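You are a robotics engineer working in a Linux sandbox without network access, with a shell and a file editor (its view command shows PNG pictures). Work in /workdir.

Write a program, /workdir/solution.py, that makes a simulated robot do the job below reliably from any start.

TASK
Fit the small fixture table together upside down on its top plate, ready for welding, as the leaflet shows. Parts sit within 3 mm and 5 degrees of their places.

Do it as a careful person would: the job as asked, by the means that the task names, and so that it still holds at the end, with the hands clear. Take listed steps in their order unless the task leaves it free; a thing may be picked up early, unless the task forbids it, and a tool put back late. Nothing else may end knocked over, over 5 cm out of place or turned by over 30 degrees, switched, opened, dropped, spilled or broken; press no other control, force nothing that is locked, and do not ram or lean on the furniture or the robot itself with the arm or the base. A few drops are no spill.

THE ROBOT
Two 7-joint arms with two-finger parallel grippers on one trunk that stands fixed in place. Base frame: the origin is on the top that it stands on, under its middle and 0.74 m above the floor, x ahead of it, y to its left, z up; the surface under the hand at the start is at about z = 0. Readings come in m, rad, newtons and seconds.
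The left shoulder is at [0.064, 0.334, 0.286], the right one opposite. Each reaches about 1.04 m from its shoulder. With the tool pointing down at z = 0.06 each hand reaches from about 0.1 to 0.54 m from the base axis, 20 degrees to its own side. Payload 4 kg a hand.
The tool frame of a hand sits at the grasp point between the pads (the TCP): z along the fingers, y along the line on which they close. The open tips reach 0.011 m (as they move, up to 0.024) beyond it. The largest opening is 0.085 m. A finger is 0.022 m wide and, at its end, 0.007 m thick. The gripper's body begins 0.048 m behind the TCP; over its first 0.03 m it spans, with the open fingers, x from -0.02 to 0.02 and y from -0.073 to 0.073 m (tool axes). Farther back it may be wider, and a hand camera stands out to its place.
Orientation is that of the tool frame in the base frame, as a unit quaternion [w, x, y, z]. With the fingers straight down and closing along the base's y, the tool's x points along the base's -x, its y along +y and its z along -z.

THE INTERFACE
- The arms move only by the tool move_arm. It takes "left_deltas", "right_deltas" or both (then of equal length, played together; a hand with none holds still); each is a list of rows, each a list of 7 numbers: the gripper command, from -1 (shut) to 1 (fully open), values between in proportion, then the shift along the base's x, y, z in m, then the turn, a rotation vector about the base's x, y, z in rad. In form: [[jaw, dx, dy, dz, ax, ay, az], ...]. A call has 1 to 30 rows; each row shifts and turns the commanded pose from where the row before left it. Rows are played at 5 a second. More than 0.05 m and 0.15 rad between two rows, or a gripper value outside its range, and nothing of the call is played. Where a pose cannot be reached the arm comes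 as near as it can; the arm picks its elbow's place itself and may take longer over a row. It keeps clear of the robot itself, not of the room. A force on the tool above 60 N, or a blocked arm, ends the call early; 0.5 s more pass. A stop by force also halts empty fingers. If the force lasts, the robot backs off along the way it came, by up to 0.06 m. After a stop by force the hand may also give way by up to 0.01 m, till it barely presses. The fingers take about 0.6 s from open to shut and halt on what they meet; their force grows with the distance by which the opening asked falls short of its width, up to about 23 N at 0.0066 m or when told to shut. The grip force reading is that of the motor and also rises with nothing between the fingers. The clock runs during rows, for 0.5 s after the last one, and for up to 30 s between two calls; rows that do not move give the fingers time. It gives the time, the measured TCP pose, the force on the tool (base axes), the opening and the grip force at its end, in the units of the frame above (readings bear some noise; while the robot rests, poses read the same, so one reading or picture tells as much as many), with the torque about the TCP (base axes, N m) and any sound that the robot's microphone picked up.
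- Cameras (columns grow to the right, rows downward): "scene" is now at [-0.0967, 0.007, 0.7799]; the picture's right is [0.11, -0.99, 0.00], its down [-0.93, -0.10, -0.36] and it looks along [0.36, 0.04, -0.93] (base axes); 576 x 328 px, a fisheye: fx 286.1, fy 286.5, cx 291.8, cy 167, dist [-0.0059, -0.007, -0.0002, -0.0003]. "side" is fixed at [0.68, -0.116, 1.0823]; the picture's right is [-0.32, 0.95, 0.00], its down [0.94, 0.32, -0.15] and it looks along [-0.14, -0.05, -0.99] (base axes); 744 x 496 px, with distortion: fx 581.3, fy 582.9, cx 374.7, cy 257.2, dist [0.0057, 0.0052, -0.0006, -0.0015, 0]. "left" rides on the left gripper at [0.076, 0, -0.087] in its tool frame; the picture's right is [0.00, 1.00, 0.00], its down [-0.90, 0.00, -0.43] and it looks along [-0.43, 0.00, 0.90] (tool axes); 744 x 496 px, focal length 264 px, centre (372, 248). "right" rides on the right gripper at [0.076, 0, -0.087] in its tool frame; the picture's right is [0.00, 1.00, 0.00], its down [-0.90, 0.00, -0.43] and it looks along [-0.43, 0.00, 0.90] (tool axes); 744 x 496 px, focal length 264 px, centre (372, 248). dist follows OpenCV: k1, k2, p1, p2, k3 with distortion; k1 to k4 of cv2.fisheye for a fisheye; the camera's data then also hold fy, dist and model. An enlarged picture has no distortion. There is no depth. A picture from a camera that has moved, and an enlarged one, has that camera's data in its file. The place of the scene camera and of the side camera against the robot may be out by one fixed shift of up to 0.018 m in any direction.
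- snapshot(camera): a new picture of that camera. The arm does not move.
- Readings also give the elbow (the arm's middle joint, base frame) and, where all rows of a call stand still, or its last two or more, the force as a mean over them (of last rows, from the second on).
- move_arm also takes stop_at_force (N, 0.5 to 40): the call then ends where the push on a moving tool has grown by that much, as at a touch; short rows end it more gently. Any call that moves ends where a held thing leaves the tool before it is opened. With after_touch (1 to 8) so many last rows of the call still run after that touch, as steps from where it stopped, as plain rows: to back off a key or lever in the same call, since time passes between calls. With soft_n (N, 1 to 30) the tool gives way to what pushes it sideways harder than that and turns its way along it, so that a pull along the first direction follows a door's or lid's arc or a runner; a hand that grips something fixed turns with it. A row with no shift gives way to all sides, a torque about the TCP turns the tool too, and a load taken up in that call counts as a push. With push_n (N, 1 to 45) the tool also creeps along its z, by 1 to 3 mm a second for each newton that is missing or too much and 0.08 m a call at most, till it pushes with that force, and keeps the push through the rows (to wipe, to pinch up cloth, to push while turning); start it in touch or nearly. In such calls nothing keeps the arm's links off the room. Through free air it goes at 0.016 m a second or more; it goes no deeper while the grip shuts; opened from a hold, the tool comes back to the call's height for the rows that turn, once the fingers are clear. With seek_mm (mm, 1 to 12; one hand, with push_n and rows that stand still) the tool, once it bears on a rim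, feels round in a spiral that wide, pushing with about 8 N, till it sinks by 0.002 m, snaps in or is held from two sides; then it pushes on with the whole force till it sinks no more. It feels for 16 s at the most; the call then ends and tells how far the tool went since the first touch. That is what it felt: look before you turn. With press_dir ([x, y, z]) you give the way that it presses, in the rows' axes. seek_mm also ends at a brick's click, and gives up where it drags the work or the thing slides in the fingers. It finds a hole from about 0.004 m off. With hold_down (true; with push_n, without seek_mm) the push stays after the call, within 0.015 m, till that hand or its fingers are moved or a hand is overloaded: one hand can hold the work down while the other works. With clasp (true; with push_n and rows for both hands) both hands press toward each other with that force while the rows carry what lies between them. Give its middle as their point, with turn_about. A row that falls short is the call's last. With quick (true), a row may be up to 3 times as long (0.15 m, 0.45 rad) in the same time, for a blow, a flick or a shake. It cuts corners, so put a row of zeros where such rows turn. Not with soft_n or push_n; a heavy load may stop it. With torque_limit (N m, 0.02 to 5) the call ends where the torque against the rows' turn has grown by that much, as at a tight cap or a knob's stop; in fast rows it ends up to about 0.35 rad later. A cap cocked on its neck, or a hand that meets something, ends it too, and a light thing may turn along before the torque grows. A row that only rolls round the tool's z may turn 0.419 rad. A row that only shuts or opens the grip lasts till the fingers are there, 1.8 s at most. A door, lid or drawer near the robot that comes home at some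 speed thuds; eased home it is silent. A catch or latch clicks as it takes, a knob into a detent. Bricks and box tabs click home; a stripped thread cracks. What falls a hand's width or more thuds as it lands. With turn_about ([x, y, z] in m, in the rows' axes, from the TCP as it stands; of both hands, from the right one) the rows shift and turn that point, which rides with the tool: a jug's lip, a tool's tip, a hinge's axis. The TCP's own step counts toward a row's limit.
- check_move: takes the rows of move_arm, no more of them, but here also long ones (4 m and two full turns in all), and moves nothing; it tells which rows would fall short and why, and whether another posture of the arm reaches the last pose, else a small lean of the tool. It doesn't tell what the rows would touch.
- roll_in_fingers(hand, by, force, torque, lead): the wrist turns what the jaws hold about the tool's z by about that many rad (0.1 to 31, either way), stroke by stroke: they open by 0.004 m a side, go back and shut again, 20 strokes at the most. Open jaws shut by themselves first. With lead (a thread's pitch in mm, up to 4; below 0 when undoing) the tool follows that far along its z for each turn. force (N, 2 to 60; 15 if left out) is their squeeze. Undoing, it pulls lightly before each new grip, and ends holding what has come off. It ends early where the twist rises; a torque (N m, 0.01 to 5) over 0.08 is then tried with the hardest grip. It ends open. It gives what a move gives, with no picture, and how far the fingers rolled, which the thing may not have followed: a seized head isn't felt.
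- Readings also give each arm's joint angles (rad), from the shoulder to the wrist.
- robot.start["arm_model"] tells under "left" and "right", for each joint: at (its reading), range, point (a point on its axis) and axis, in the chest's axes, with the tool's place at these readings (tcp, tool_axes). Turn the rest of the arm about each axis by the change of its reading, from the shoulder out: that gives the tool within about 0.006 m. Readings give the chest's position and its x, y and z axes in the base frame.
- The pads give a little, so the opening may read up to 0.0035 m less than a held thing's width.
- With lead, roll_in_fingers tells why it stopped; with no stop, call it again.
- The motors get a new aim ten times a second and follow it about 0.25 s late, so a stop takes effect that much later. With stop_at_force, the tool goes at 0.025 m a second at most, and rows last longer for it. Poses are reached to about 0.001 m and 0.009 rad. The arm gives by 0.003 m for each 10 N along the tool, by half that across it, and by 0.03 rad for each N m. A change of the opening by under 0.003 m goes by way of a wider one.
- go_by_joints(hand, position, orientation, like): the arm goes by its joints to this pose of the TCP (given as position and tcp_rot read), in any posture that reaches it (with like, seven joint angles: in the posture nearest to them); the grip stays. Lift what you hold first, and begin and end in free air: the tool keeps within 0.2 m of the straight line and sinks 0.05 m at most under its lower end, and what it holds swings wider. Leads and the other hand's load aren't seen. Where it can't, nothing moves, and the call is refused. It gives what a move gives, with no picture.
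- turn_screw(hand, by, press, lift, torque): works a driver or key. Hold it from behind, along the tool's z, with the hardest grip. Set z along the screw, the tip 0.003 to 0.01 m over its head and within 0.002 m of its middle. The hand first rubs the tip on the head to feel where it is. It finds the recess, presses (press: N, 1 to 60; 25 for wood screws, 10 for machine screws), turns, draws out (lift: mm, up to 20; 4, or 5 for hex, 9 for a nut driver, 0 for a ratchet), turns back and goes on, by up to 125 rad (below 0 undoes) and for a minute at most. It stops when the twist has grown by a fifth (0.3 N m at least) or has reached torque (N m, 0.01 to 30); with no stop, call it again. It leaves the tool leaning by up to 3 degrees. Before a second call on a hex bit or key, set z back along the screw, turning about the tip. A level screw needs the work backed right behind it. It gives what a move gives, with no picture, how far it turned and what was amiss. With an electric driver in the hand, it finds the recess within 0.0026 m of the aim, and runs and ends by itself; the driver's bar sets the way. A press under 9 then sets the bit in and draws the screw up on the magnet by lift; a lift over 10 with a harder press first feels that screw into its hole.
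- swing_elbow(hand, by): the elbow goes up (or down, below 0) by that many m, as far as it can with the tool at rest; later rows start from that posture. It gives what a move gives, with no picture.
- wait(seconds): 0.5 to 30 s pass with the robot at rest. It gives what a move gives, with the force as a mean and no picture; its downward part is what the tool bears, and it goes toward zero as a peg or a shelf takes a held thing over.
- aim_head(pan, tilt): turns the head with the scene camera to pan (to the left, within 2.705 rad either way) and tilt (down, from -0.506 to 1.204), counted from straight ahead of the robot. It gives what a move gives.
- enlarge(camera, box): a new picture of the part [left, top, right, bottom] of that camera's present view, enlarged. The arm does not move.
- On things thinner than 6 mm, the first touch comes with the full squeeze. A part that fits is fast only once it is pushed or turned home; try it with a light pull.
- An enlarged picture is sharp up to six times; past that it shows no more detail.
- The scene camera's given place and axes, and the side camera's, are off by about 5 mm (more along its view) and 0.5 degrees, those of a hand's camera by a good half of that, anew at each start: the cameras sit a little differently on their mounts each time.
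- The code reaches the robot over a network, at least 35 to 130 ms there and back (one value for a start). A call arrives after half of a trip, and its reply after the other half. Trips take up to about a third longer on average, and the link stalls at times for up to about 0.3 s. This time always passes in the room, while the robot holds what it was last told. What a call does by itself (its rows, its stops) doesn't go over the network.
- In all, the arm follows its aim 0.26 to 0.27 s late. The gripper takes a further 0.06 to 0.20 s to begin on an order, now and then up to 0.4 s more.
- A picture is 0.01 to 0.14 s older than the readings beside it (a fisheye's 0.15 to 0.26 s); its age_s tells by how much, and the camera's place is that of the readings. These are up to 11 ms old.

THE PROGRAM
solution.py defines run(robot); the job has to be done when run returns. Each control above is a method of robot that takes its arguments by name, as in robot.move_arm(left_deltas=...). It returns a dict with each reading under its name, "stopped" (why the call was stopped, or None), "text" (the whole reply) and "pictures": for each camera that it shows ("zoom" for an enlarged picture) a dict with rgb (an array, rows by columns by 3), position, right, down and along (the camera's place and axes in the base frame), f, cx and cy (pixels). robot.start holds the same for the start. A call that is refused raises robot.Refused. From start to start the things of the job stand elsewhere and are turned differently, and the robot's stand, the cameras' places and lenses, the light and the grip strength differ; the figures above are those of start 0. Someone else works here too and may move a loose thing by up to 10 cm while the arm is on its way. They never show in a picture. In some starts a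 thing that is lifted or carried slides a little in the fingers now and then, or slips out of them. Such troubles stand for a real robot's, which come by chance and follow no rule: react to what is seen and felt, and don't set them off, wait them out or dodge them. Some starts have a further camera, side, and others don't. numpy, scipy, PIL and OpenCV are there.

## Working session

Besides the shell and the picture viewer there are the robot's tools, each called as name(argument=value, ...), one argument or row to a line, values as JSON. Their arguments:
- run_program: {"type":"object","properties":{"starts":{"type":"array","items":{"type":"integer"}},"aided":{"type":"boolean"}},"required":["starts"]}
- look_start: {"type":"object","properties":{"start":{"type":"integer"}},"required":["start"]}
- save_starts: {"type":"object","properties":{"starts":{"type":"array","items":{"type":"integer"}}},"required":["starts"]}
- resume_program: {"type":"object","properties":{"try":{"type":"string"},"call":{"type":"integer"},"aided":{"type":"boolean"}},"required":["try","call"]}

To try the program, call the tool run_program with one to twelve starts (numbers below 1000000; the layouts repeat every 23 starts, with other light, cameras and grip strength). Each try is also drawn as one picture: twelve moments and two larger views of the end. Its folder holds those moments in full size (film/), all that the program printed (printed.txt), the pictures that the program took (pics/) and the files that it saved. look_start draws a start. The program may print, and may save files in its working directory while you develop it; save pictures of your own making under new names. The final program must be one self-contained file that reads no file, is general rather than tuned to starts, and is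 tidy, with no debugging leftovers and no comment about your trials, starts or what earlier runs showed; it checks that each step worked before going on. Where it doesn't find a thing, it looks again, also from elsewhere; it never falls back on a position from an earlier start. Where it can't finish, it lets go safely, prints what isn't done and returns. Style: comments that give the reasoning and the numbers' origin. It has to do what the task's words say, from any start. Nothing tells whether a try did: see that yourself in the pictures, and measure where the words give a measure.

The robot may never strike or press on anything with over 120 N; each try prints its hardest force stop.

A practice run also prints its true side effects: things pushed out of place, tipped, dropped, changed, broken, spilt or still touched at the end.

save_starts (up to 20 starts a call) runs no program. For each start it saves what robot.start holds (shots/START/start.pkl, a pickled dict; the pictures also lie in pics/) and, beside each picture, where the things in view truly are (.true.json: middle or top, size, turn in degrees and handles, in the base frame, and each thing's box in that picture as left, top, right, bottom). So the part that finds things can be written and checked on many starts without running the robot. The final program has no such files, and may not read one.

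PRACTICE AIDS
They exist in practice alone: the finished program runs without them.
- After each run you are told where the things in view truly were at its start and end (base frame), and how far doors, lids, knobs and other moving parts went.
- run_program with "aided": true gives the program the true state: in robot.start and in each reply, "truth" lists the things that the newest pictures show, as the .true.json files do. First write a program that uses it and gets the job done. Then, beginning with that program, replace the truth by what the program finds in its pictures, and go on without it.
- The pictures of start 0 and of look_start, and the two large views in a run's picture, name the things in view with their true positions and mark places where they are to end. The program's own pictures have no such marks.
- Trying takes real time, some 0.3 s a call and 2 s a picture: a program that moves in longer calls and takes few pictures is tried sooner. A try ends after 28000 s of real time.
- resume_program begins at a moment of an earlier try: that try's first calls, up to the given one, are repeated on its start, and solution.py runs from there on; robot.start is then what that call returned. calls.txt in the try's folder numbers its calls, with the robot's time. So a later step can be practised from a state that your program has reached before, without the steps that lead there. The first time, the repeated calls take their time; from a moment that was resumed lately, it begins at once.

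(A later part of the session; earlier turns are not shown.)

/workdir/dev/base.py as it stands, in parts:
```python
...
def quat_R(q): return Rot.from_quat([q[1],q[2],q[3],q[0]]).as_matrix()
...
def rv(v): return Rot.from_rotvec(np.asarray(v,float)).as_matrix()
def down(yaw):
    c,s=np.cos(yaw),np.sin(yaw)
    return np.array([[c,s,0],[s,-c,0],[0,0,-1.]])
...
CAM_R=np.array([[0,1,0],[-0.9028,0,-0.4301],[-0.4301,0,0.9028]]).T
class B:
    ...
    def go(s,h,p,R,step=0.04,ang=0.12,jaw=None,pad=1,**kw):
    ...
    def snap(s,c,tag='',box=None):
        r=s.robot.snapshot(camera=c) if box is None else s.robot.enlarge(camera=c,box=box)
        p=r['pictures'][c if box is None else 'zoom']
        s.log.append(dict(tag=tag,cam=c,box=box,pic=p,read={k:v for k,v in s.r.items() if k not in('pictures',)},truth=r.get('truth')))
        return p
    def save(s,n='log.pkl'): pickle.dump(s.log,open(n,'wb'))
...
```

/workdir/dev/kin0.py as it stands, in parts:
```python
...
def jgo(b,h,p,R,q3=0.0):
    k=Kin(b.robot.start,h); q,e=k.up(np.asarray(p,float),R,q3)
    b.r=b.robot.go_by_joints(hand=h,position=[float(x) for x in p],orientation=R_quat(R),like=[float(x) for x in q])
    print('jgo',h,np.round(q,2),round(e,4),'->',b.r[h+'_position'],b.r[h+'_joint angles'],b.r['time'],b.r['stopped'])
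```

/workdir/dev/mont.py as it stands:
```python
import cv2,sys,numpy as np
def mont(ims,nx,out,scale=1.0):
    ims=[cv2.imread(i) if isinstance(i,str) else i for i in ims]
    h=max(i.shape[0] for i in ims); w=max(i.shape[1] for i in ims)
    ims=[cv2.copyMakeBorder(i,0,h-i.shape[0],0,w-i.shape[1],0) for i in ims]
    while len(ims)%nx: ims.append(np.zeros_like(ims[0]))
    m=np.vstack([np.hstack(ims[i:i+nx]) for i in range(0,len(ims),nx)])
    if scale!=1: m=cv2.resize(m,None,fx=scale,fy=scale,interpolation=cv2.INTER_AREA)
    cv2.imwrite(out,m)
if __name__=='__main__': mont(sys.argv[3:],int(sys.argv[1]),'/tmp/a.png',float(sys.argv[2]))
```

View /tmp/a.png

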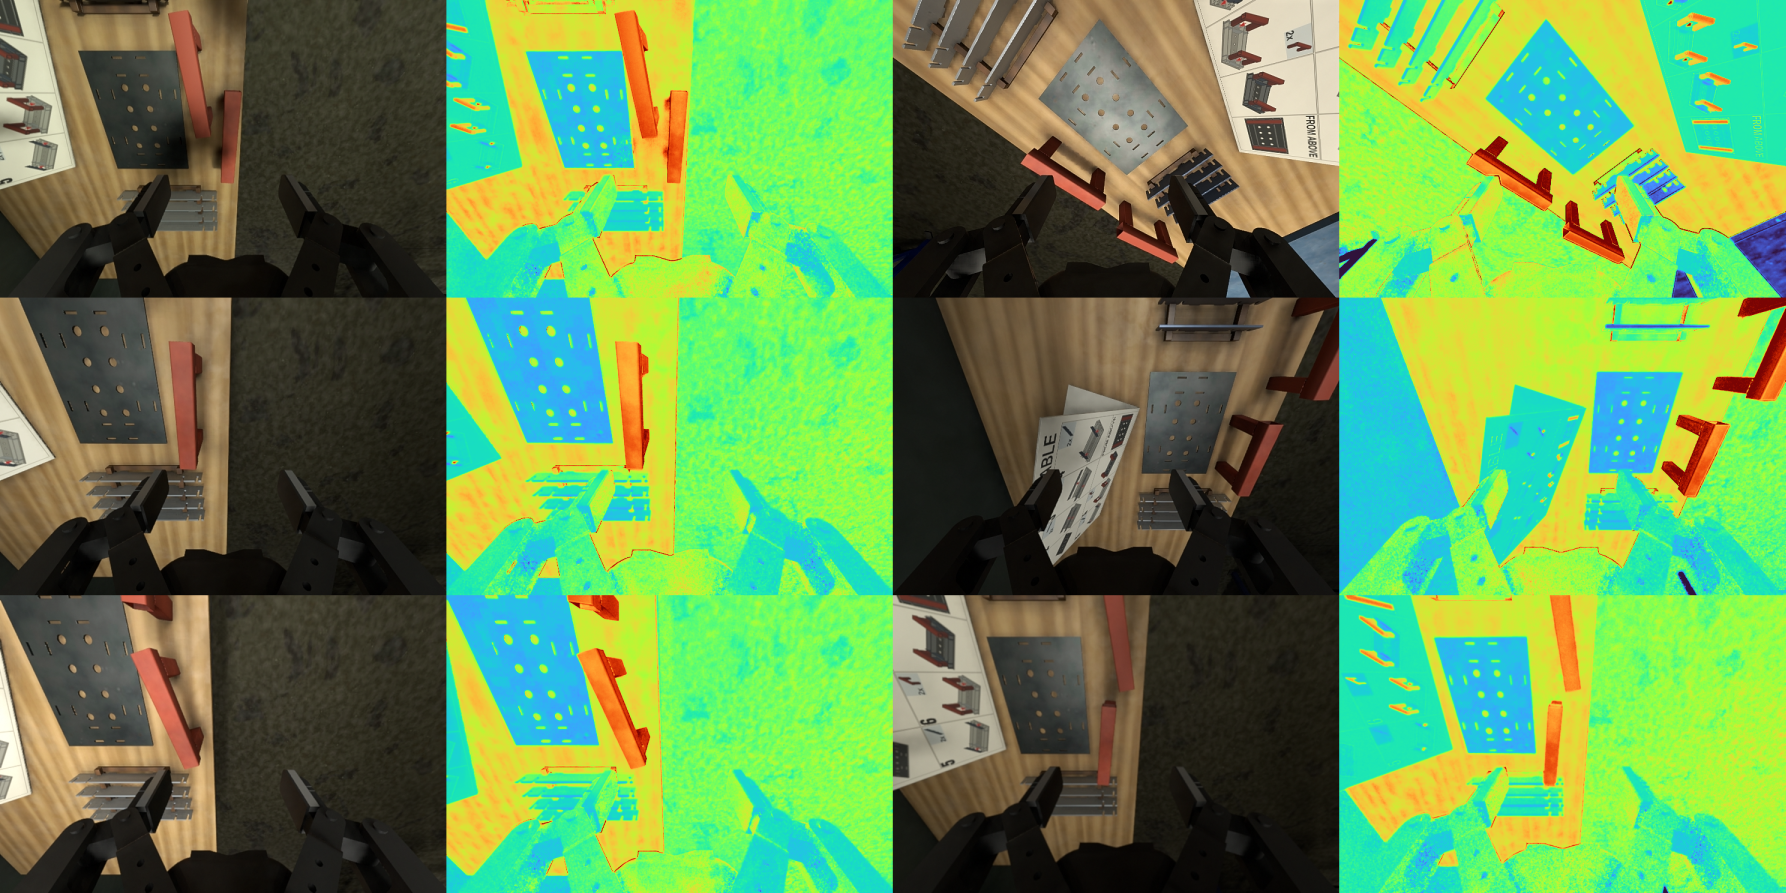

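```bash
cd /workdir; cat > dev/pf0.py <<'E'
from scipy.ndimage import map_coordinates, gaussian_filter1d
from scipy.optimize import least_squares
G0=np.array([0.0565,0.092,0.1015,0.137,0.06,0.026,0.0113,0.0025,0.025,0.075,0.008,0.0113])
def plate_model(g=G0):
    P=[];N=[]
    def rect(cx,cy,a,b,sg,na,nb):
        for s in (-1,1):
            for t in np.linspace(-1,1,na+2)[1:-1]: P.append([cx+t*a,cy+s*b]);N.append([0,s*sg])
            for t in np.linspace(-1,1,nb+2)[1:-1]: P.append([cx+s*a,cy+t*b]);N.append([s*sg,0])
    rect(0,0,.15,.105,1,60,42)
    for sx in (-1,1):
        for sy in (-1,1):
            for y in g[:2]: rect(sx*g[4],sy*y,g[6],g[7],-1,7,1)
            for x in g[2:4]: rect(sx*x,sy*g[5],g[7],g[11],-1,1,7)
            for x in g[8:10]:
                for a in np.arange(20)*np.pi/10:
                    P.append([sx*x+g[10]*np.cos(a),sy*g[8]+g[10]*np.sin(a)]);N.append([-np.cos(a),-np.sin(a)])
    P=np.array(P);N=np.array(N,float)
    return np.c_[P,np.full(len(P),0.005)],np.c_[N,np.zeros(len(N))]
def camof(p): return np.array(p['position']),Rot.from_matrix(np.array([p['right'],p['down'],p['along']]).T).as_matrix()
def proj(p,c,R,X):
    x=(X-c)@R; return np.c_[p['cx']+p['f']*x[:,0]/x[:,2],p['cy']+p['f']*x[:,1]/x[:,2]]
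def measure(p,c,R,P,N,rad,off=0.0):
    sig=p['rgb'][...,0].astype(np.float32)-p['rgb'][...,2]
    vis=((c-P)*N).sum(1)>0; P=P.copy(); P[vis,2]-=0.005
    T=np.cross(N,[0,0,1]); u=proj(p,c,R,P); t=proj(p,c,R,P+1e-4*T)-u; t/=np.linalg.norm(t,axis=1)[:,None]
    n=np.c_[-t[:,1],t[:,0]]; n*=np.sign(((proj(p,c,R,P+1e-4*N)-u)*n).sum(1))[:,None]
    s=np.arange(-rad-3,rad+3.01,0.5); pts=u[:,None]+s[None,:,None]*n[:,None]
    pr=sum(map_coordinates(sig,[pts[...,1]+k*t[:,1:2]-off,pts[...,0]+k*t[:,0:1]-off],order=1,mode='nearest') for k in (-1,0,1))/3
    g=gaussian_filter1d(pr,1.6,axis=1,order=1)[:,5:-5]; s=s[5:-5]
    i=np.clip(g.argmax(1),1,len(s)-2); r=np.arange(len(i)); a,b,cc=g[r,i-1],g[r,i],g[r,i+1]
    d=s[i]+0.25*(a-cc)/np.minimum(a-2*b+cc,-1e-6)
    h,w=sig.shape
    ok=(u[:,0]>4)&(u[:,0]<w-5)&(u[:,1]>4)&(u[:,1]<h-5)&(b>2.5)&(b>=a)&(b>=cc)&(((P-c)@R)[:,2]>0)
    return ok,vis,u+d[:,None]*n,n,P
def fitcam(p,P,N,c,R,rads=(12,6,3,2),toponly=False):
    for rad in rads:
        ok,vis,m,n,Q=measure(p,c,R,P,N,rad*p['f']/264.3)
        if toponly and rad<=3: ok&=~vis
        f=lambda x:((proj(p,c+x[:3],R@rv(x[3:]),Q[ok])-m[ok])*n[ok]).sum(1)
        s=least_squares(f,np.zeros(6),loss='cauchy',f_scale=rad/6*p['f']/264.3,x_scale=1e-3)
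        c=c+s.x[:3];R=R@rv(s.x[3:])
    return c,R,ok,vis,m,n,s.fun
E
cat > /tmp/t.py <<'E'
for f in ('base','kin0','pf0'): exec(open(f'dev/{f}.py').read())
np.set_printoptions(precision=2,suppress=True,linewidth=200)
L=pickle.load(open('runs/005_start3/log.pkl','rb'))
P,N=plate_model(); C=np.array([0.45,0.135,0])
for i in list(range(16))+[17,18,21]:
    l=L[i];p=l['pic']; c0,R0=camof(p)
    c,R,ok,vis,m,n,res=fitcam(p,P+C,N,c0,R0)
    Rt=quat_R(l['read']['left_tcp_rot']); pt=np.array(l['read']['left_position'])
    print(i,ok.sum(),'%.2f top %.2f bot %.2f'%(np.median(abs(res)),np.median(res[~vis[ok]]),np.median(res[vis[ok]])),'true-given(cam axes)',(c-c0)@R0*1e3,Rot.from_matrix(R0.T@R).as_rotvec()*1e3,'true in tool',(c-pt)@Rt*1e3,Rot.from_matrix(CAM_R.T@Rt.T@R).as_rotvec()*1e3)
E
python3 /tmp/t.py
```

```text
0 519 0.19 top 0.02 bot 0.75 true-given(cam axes) [ 2.59 -0.62 -6.41] [ 1.6  -2.76  0.37] true in tool [ 79.16   2.84 -92.33] [ 1.87 -5.22  1.08]
1 387 0.24 top 0.02 bot 0.57 true-given(cam axes) [ 2.39 -0.97 -6.48] [-0.92 -2.16  1.05] true in tool [ 79.92   2.37 -91.71] [-1.97 -4.82 -0.33]
2 493 0.20 top 0.02 bot 0.72 true-given(cam axes) [ 2.56 -0.72 -6.78] [ 2.5 -5.2  0.2] true in tool [ 79.28   2.91 -92.26] [ 1.57 -5.79  0.05]
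3 554 0.19 top 0.03 bot 0.57 true-given(cam axes) [ 2.24 -0.95 -6.36] [-0.7  -5.85 -0.34] true in tool [ 80.07   2.73 -91.88] [-2.4  -4.56 -0.88]
4 570 0.16 top 0.02 bot 0.26 true-given(cam axes) [ 2.3  -1.69 -6.57] [-2.38 -3.65  0.43] true in tool [ 80.8    2.7  -91.83] [-5.04 -2.91  1.25]
5 594 0.15 top 0.03 bot 0.46 true-given(cam axes) [ 2.28 -0.61 -6.67] [ 1.   -0.74  0.25] true in tool [ 79.39   2.28 -92.28] [ 0.4  -2.78  1.88]
6 586 0.18 top 0.04 bot 0.54 true-given(cam axes) [ 2.65 -0.98 -6.62] [-2.66 -2.19  0.55] true in tool [ 79.94   2.56 -91.87] [-2.03 -3.66  0.6 ]
7 470 0.22 top 0.03 bot 0.70 true-given(cam axes) [ 2.45 -1.19 -6.44] [-1.32 -1.01  1.22] true in tool [ 79.83   2.01 -91.79] [-0.93 -2.15  1.25]
8 465 0.22 top 0.03 bot 0.66 true-given(cam axes) [ 2.34 -1.08 -6.46] [-1.04 -1.35  1.03] true in tool [ 79.76   2.37 -91.87] [-0.4  -3.81  0.6 ]
9 468 0.22 top 0.03 bot 0.69 true-given(cam axes) [ 2.34 -0.97 -6.46] [-0.97 -1.46  0.95] true in tool [ 79.8    2.23 -91.86] [-0.82 -2.33  1.22]
10 464 0.23 top 0.05 bot 0.68 true-given(cam axes) [ 2.29 -1.01 -6.49] [-1.05 -1.22  0.94] true in tool [ 79.83   2.17 -91.78] [-0.88 -2.12  1.22]
11 470 0.23 top 0.03 bot 0.61 true-given(cam axes) [ 2.39 -1.18 -6.46] [-1.36 -0.61  1.17] true in tool [ 80.11   1.96 -92.06] [-1.05 -2.17  1.43]
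12 469 0.22 top 0.04 bot 0.70 true-given(cam axes) [ 2.41 -1.08 -6.5 ] [-1.11 -0.81  1.01] true in tool [ 80.03   1.98 -92.14] [-0.82 -2.11  1.22]
13 473 0.23 top 0.04 bot 0.66 true-given(cam axes) [ 2.26 -1.04 -6.39] [-1.54 -0.96  1.06] true in tool [ 79.72   2.16 -92.12] [-0.52 -3.73  0.49]
14 456 0.20 top 0.05 bot 0.33 true-given(cam axes) [ 1.48 -0.53 -6.73] [ 1.43 -4.53  0.49] true in tool [ 79.31   1.7  -92.33] [-0.88 -2.43 -0.68]
15 264 0.28 top 0.05 bot 0.36 true-given(cam axes) [ 1.7   0.14 -6.71] [ 3.99 -5.48  0.65] true in tool [ 79.3    2.   -92.41] [ 1.68 -4.73  1.66]
17 150 0.15 top 0.05 bot 0.10 true-given(cam axes) [ 1.97 -1.09 -6.72] [ 0.4  -5.25  1.58] true in tool [ 80.1    2.09 -91.93] [-0.78 -4.62  1.89]
18 592 0.15 top 0.01 bot 0.36 true-given(cam axes) [ 2.97 -1.72 -6.55] [-1.84 -5.95 -0.27] true in tool [ 80.6    3.07 -91.76] [-3.39 -4.5  -0.56]
21 295 0.19 top 0.03 bot 0.70 true-given(cam axes) [ 3.06 -1.02 -6.24] [ 1.06 -5.1  -0.23] true in tool [ 79.35   3.   -91.68] [-0.61 -7.34 -0.5 ]
```

```bash
cd /workdir; cat > /tmp/t.py <<'E'
for f in ('base','kin0','pf0'): exec(open(f'dev/{f}.py').read())
np.set_printoptions(precision=2,suppress=True,linewidth=200)
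L=pickle.load(open('runs/005_start3/log.pkl','rb')); L4=pickle.load(open('runs/004_start3/log.pkl','rb'))
P,N=plate_model(); C=np.array([0.45,0.135,0])
D=[]
items=[L[i] for i in list(range(8))+[14,15,18,21]]+[L4[0],L4[7]]
for l in items:
    p=l['pic']; c0,R0=camof(p)
    c,R,ok,vis,m,n,res=fitcam(p,P+C,N,c0,R0,toponly=True)
    D.append((p,c,R,ok,m,n))
# zooms share the pose of L4[0]
Z=[]
for l in L4[1:7]:
    p=l['pic']; ok,vis,m,n,Q=measure(p,D[12][1],D[12][2],P+C,N,2*p['f']/264.3); Z.append((p,ok&~vis,m,n))
def f(x,split=False):
    PP,_=plate_model(G0+x[:12]*1e-3); out=[]
    def pr(p,c,R,X):
        q=(X-c)@R; q=q[:,:2]/q[:,2:]; q=q*(1+x[12]*1e-3+x[15]*1e-3*(q**2).sum(1,keepdims=True))
        return np.array([p['cx']+x[13],p['cy']+x[14]])+p['f']*q
    for k,(p,c,R,ok,m,n) in enumerate(D):
        y=x[18+6*k:24+6*k]*1e-3
        out.append(((pr(p,c+y[:3],R@rv(y[3:]),PP[ok]+C)-m[ok])*n[ok]).sum(1)+x[16])
    y=x[18+72:24+72]*1e-3
    for p,ok,m,n in Z: out.append((((pr(p,D[12][1]+y[:3],D[12][2]@rv(y[3:]),PP[ok]+C)-m[ok])*n[ok]).sum(1)+x[17])*0.6)
    return out if split else np.concatenate(out)
s=least_squares(f,np.zeros(18+6*len(D)),loss='cauchy',f_scale=0.2)
x=s.x
print('geom',(G0*1e3+x[:12]),'f,cx,cy,k,bias',x[12:18]); print([round(float(np.median(abs(o))),2) for o in f(x,True)])
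for k,(p,c,R,ok,m,n) in enumerate(D):
    y=x[18+6*k:24+6*k]*1e-3; c=c+y[:3];R=R@rv(y[3:]); c0,R0=camof(p); l=items[k]
    Rt=quat_R(l['read']['left_tcp_rot']); pt=np.array(l['read']['left_position'])
    print(k,ok.sum(),'true-given',(c-c0)@R0*1e3,Rot.from_matrix(R0.T@R).as_rotvec()*1e3,'true in tool',(c-pt)@Rt*1e3,Rot.from_matrix(CAM_R.T@Rt.T@R).as_rotvec()*1e3,'given in tool',(c0-pt)@Rt*1e3)
E
python3 /tmp/t.py
```

```text
geom [ 56.6   92.   101.67 137.05  60.05  25.96  11.45   2.46  25.    75.06   7.91  11.37] f,cx,cy,k,bias [-2.69 -0.56 -0.48 -0.4   0.1   0.08]
[0.07, 0.07, 0.07, 0.07, 0.07, 0.09, 0.06, 0.06, 0.06, 0.08, 0.07, 0.06, 0.08, 0.06, 0.06, 0.09, 0.05, 0.05, 0.07, 0.12]
0 341 true-given [ 2.15 -0.94 -6.07] [ 1.63 -2.72  0.49] true in tool [ 79.31   2.39 -91.88] [ 1.9  -5.17  1.21] given in tool [ 75.85   0.23 -86.81]
1 245 true-given [ 2.28 -0.9  -6.24] [ 0.84 -3.46  1.14] true in tool [ 79.74   2.26 -91.53] [-0.21 -6.12 -0.24] given in tool [ 76.25  -0.03 -86.3 ]
2 326 true-given [ 1.95 -1.03 -6.46] [ 2.84 -4.64  0.33] true in tool [ 79.42   2.3  -91.85] [ 1.91 -5.23  0.18] given in tool [ 75.71   0.35 -86.46]
3 367 true-given [ 1.85 -0.65 -6.05] [ 1.8  -6.25 -0.01] true in tool [ 79.67   2.34 -91.73] [ 0.1  -4.95 -0.56] given in tool [ 76.47   0.5  -86.55]
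4 381 true-given [ 2.05 -1.   -6.15] [ 0.88 -4.76  0.19] true in tool [ 80.     2.44 -91.75] [-1.77 -4.02  1.01] given in tool [ 76.44   0.4  -86.63]
5 387 true-given [ 1.83 -0.92 -6.42] [ 1.84 -1.31  0.38] true in tool [ 79.55   1.83 -91.92] [ 1.24 -3.35  2.02] given in tool [ 75.96  -0.01 -86.53]
6 376 true-given [ 2.24 -0.92 -6.25] [-1.12 -2.61  0.85] true in tool [ 79.73   2.15 -91.55] [-0.49 -4.09  0.9 ] given in tool [ 76.21  -0.1  -86.31]
7 294 true-given [ 2.51 -1.12 -6.17] [ 0.42 -2.9   1.  ] true in tool [ 79.64   2.08 -91.57] [ 0.81 -4.04  1.04] given in tool [ 75.98  -0.44 -86.48]
8 261 true-given [ 1.71 -0.35 -6.33] [ 3.37 -6.14  0.35] true in tool [ 78.98   1.93 -92.05] [ 1.05 -4.04 -0.82] given in tool [ 75.92   0.24 -86.49]
9 152 true-given [ 1.62 -0.14 -6.25] [ 3.87 -5.49  0.12] true in tool [ 79.35   1.92 -91.87] [ 1.57 -4.75  1.14] given in tool [ 76.52   0.31 -86.29]
10 389 true-given [ 2.34 -1.09 -6.03] [ 1.25 -5.97 -0.1 ] true in tool [ 79.81   2.44 -91.56] [-0.29 -4.51 -0.39] given in tool [ 76.22   0.11 -86.59]
11 197 true-given [ 2.12 -1.02 -6.34] [ 1.86 -1.91  1.72] true in tool [ 79.4    2.06 -91.77] [ 0.18 -4.16  1.45] given in tool [ 75.75  -0.07 -86.5 ]
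12 304 true-given [ 1.87 -0.89 -6.12] [-1.08 -6.01  0.85] true in tool [ 79.83   2.26 -91.29] [-0.94 -5.77  0.4 ] given in tool [ 76.39   0.39 -86.14]
13 166 true-given [ 1.96 -0.37 -6.04] [-0.93 -3.78 -0.35] true in tool [ 79.52   1.77 -92.12] [ 0.62 -2.    2.47] given in tool [ 76.6   -0.17 -86.82]
```

```bash
cd /workdir; cat >> dev/kin0.py <<'E'
def show(tag,r,h='left'):
    print(tag,r[h+'_position'],'F',r[h+'_contact_force'],r.get(h+'_mean force'),'M',r[h+'_moment'],'open',r[h+'_opening'],'t',r['time'],r['stopped'],[l for l in r['text'].split('\n') if not l.startswith(('left_','right_','chest','head','time','left joints','right joints'))])
def pick(b,h,p,R,up=0.2):
    p=np.array(p)
    b.go(h,[p[0],p[1],up],R,jaw=-0.4)
    b.go(h,p+[0,0,0.04],R); b.go(h,p,R,step=0.015); b.go(h,p,R)
    b.r=b.robot.move_arm(**{h+'_deltas':[[-1,0,0,0,0,0,0]]}); b.jaw[h]=-1; show('grip',b.r,h)
    b.go(h,p+[0,0,0.04],R,step=0.01); b.go(h,[p[0],p[1],up],R)
E
cat dev/base.py dev/kin0.py > solution.py; cat >> solution.py <<'E'
def zooms(b,h,X):
    p=b.snap(h,'prof'); c=np.array(p['position'])
    for x in X:
        v=np.array(x)-c; u=p['cx']+p['f']*(v@p['right'])/(v@p['along']); w=p['cy']+p['f']*(v@p['down'])/(v@p['along'])
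        b.snap(h,'prof',[int(u-66),int(w-44),int(u+66),int(w+44)])
def run(robot):
    b=B(robot); h='left'
    jgo(b,'right',[0.45,-0.12,0.36],down(-np.pi/2)@rv([0,-0.35,0]))
    jgo(b,h,[0.6,0.175,0.22],down(-np.pi/2))
    pick(b,h,[0.6825,0.175,0.048],down(-np.pi/2))
    b.go(h,[0.45,0.16,0.2],down(0))
    b.go(h,[0.45,0.10,0.22],down(0)@rv([0.5,0,0]))
    zooms(b,'right',[[0.45-0.1,0.1,0.2],[0.45+0.1,0.1,0.2]])
    b.go(h,[0.45,0.135,0.2],down(0))
    for dx,dy,y in ((0,0,0.0565),):
        p=np.array([0.45+dx,0.135-y+dy,0.056]); b.go(h,p,down(0)); b.go(h,p,down(0))
        b.r=robot.move_arm(left_deltas=[[-1,0,0,-0.003,0,0,0]]*6,stop_at_force=5); show('touch',b.r)
        b.r=robot.move_arm(left_deltas=[[-1,0,0,0,0,0,0]]*3,push_n=10,seek_mm=3); show('seek',b.r)
        zooms(b,'right',[[0.45-0.1,0.08,0.02]])
        b.r=robot.move_arm(left_deltas=[[-0.6,0,0,0,0,0,0]]); b.jaw[h]=-0.6; show('open',b.r)
        b.go(h,[p[0],p[1],0.2],down(0))
        print([t for t in robot.snapshot(camera=h)['truth'] if t['name']=='long rib'])
    R=down(-np.pi/2)@rv([0,-0.2,0])
    pick(b,h,[0.2175,0.135,0.048],R)
    b.snap(h,'shortheld')
    b.go(h,[0.45,0.16,0.2],down(0)@rv([0,-0.2,0]))
    b.go(h,[0.45,0.10,0.22],down(0)@rv([0.5,0,0])@rv([0,-0.2,0]))
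    zooms(b,'right',[[0.45-0.06,0.1,0.2],[0.45+0.06,0.1,0.2]])
    b.snap('side','s')
    b.save()
E
```

```text
(no output)
```

run_program(
  starts=[3],
  aided=true,
)

```text
start 3: the program ran to its end; ended at 76 s after 38 calls; force stops 0; side effects: slot cross0 is still touched; picture: runs/006_start3/film.png
truly, at the start (base frame, m): long rib middle [0.817, 0.175, 0.024], turned -90.0 degrees; short rib middle [0.217, 0.135, 0.024], turned -90.0 degrees; long rib middle [0.772, 0.175, 0.024], turned -90.0 degrees; short rib middle [0.172, 0.135, 0.024], turned -90.0 degrees; long rib middle [0.727, 0.175, 0.024], turned -90.0 degrees; short rib middle [0.127, 0.135, 0.024], turned -90.0 degrees; long rib middle [0.682, 0.175, 0.024], turned -90.0 degrees; short rib middle [0.082, 0.135, 0.024], turned -90.0 degrees; red leg frame middle [0.558, 0.319, 0.058], turned 13.0 degrees; red leg frame middle [0.321, 0.323, 0.058], turned 18.0 degrees; leaflet middle [0.477, -0.129, 0.133], turned 177.0 degrees; slotted top plate middle [0.45, 0.135, 0.003], turned -180.0 degrees
truly, at the end (base frame, m): long rib middle [0.817, 0.175, 0.024], turned -90.0 degrees; short rib middle [0.45, 0.111, 0.199], turned 0.0 degrees; long rib middle [0.772, 0.175, 0.024], turned -90.0 degrees; short rib middle [0.172, 0.135, 0.024], turned -90.0 degrees; long rib middle [0.727, 0.175, 0.024], turned -90.0 degrees; short rib middle [0.127, 0.135, 0.024], turned -90.0 degrees; long rib middle [0.448, 0.078, 0.021], turned -1.0 degrees; short rib middle [0.082, 0.135, 0.024], turned -90.0 degrees; red leg frame middle [0.558, 0.319, 0.058], turned 13.0 degrees; red leg frame middle [0.321, 0.323, 0.058], turned 18.0 degrees; slotted top plate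 middle [0.449, 0.134, 0.003], turned 180.0 degrees; leaflet middle [0.477, -0.129, 0.133], turned 177.0 degrees
e is now the measured one']
open [0.4476, 0.0772, 0.0449] F [-0.5, -0.6, 0.0] [-0.2, -0.03, -0.39] M [-0.02, -0.01, 0.01] open 0.0167 t 57.1 None []
left at [0.4482 0.0791 0.2006] err mm [-1.8  0.6  0.6] deg [ 0.    0.11 -0.11] F [-0.4, 0.5, -0.6] [0.01, -0.02, 0.0] q [0.777, 0.468, 0.307, 1.623, -0.157, 1.077, -0.424] open 0.0167 0.0
[{'name': 'long rib', 'centre': [0.817, 0.175, 0.024], 'size': [0.296, 0.004, 0.04], 'yaw': -90.0, 'tilt': 0, 'foot_top_z': [0.004, 0.044]}, {'name': 'long rib', 'centre': [0.772, 0.175, 0.024], 'size': [0.296, 0.004, 0.04], 'yaw': -90.0, 'tilt': 0, 'foot_top_z': [0.004, 0.044]}, {'name': 'long rib', 'centre': [0.727, 0.175, 0.024], 'size': [0.296, 0.004, 0.04], 'yaw': -90.0, 'tilt': 0, 'foot_top_z': [0.004, 0.044]}, {'name': 'long rib', 'centre': [0.448, 0.078, 0.021], 'size': [0.296, 0.004, 0.04], 'yaw': -1.0, 'tilt': 0, 'foot_top_z': [0.001, 0.041]}]
left at [0.2185 0.1353 0.2006] err mm [1.  0.3 0.6] deg [-0.18 -0.1   0.15] F [0.2, 0.1, -0.5] [-0.01, 0.02, -0.01] q [0.922, 0.138, -0.101, 2.117, 0.134, 1.059, 0.468] open 0.0258 0.1
left at [0.2177 0.134  0.0881] err mm [ 0.2 -1.   0.1] deg [ 0.31  0.1  -0.23] F [-0.5, -0.4, 1.0] [-0.03, 0.0, 0.0] q [0.983, 0.403, -0.044, 2.281, 0.202, 0.644, 0.377] open 0.0258 0.2
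left at [0.2178 0.1355 0.0476] err mm [ 0.3  0.5 -0.4] deg [-0.09 -0.15 -0.1 ] F [0.7, 0.6, -0.1] [-0.01, -0.03, 0.01] q [1.007, 0.517, -0.012, 2.328, 0.246, 0.478, 0.326] open 0.0258 0.0
left at [0.217  0.1348 0.0479] err mm [-0.5 -0.2 -0.1] deg [-0.18 -0.23 -0.1 ] F [0.9, 0.6, 0.5] [0.0, 0.0, 0.02] q [1.011, 0.517, -0.012, 2.327, 0.246, 0.478, 0.323] open 0.0258 0.0
grip [0.217, 0.1348, 0.0479] F [0.8, -0.2, 0.1] [-0.25, 0.13, 0.39] M [-0.04, 0.0, -0.05] open 0.0042 t 67.2 None []
left at [0.2174 0.1348 0.0887] err mm [-0.1 -0.2  0.7] deg [ 0.23  0.19 -0.23] F [0.4, 0.0, -2.6] [0.03, 0.0, 0.01] q [0.974, 0.4, -0.054, 2.283, 0.208, 0.646, 0.37] open 0.0042 18.9
left at [0.2179 0.1352 0.1978] err mm [ 0.4  0.2 -2.2] deg [-0.26  0.15  0.1 ] F [0.0, 0.1, -1.7] [0.01, 0.01, -0.03] q [0.922, 0.143, -0.099, 2.122, 0.131, 1.049, 0.473] open 0.0042 19.2
left at [0.4499 0.1603 0.202 ] err mm [-0.1  0.3  2. ] deg [-0.14  0.02 -0.22] F [-0.4, 0.5, -2.7] [0.0, -0.01, 0.0] q [0.567, 0.517, 0.326, 1.562, -0.222, 1.29, -0.178] open 0.0042 19.0
left at [0.4509 0.0992 0.2197] err mm [ 0.9 -0.8 -0.3] deg [ 0.26 -0.02  0.24] F [0.0, -0.4, -2.2] [-0.05, 0.0, 0.0] q [0.899, 0.787, 0.431, 1.15, 0.017, 1.696, -0.576] open 0.0042 19.0
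```

```bash
cd /workdir; d=$(ls -d runs/* | tail -1); grep -v "^left at" $d/printed.txt | cut -c1-700;  python3 -c "
import pickle,sys
sys.path.insert(0,'dev')
from mont import mont
L=pickle.load(open('$d/log.pkl','rb'))
print([(i,l['tag']) for i,l in enumerate(L)])
mont([L[i]['pic']['rgb'][:,:,::-1] for i in (0,4,1,2,7,8,5,6)],2,'/tmp/a.png',0.85)"
```

```text
jgo right [ 0.26  0.22  0.    1.49 -0.35  1.35 -1.76] 0.0 -> [0.4498, -0.1202, 0.3601] [0.258, 0.218, 0.002, 1.499, -0.347, 1.34, -1.763] 12.7 None
jgo left [ 0.28  0.67  0.    1.19 -0.    1.29  1.29] 0.0 -> [0.6002, 0.1756, 0.2203] [0.271, 0.667, -0.016, 1.183, 0.016, 1.293, 1.283] 24.6 None
grip [0.6826, 0.1754, 0.0484] F [0.2, 0.1, 0.2] [0.1, -0.03, 0.24] M [0.03, -0.01, 0.02] open 0.0039 t 30.9 None []
touch [0.45, 0.0789, 0.0454] F [-0.3, -0.8, -3.1] None M [-0.02, -0.04, -0.02] open 0.0039 t 45.5 stopped in row 6 (left hand): the force on the tool changed by as much as was asked; the commanded pose now lies on the row's line, as far along as the tool got ["stopped in row 6 (left hand): the force on the tool changed by as much as was asked; the commanded pose now lies on the row's line, as far along as the tool got"]
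seek [0.4475, 0.0773, 0.0448] F [-0.1, -0.1, -2.9] [-1.0, -0.35, 4.74] M [-0.03, 0.01, -0.01] open 0.0039 t 56.0 stopped in row 3 (left hand): it sank and bears again, or is held from two sides; the commanded pose is now the measured one ['the left tool went since the first touch: [-0.0026, -0.0014, -0.0005]', 'stopped in row 3 (left hand): it sank and bears again, or is held from two sides; the commanded pose is now the measured one']
open [0.4476, 0.0772, 0.0449] F [-0.5, -0.6, 0.0] [-0.2, -0.03, -0.39] M [-0.02, -0.01, 0.01] open 0.0167 t 57.1 None []
[{'name': 'long rib', 'centre': [0.817, 0.175, 0.024], 'size': [0.296, 0.004, 0.04], 'yaw': -90.0, 'tilt': 0, 'foot_top_z': [0.004, 0.044]}, {'name': 'long rib', 'centre': [0.772, 0.175, 0.024], 'size': [0.296, 0.004, 0.04], 'yaw': -90.0, 'tilt': 0, 'foot_top_z': [0.004, 0.044]}, {'name': 'long rib', 'centre': [0.727, 0.175, 0.024], 'size': [0.296, 0.004, 0.04], 'yaw': -90.0, 'tilt': 0, 'foot_top_z': [0.004, 0.044]}, {'name': 'long rib', 'centre': [0.448, 0.078, 0.021], 'size': [0.296, 0.004, 0.04], 'yaw': -1.0, 'tilt': 0, 'foot_top_z': [0.001, 0.041]}]
grip [0.217, 0.1348, 0.0479] F [0.8, -0.2, 0.1] [-0.25, 0.13, 0.39] M [-0.04, 0.0, -0.05] open 0.0042 t 67.2 None []
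[(0, 'prof'), (1, 'prof'), (2, 'prof'), (3, 'prof'), (4, 'prof'), (5, 'shortheld'), (6, 'prof'), (7, 'prof'), (8, 'prof'), (9, 's')]
```

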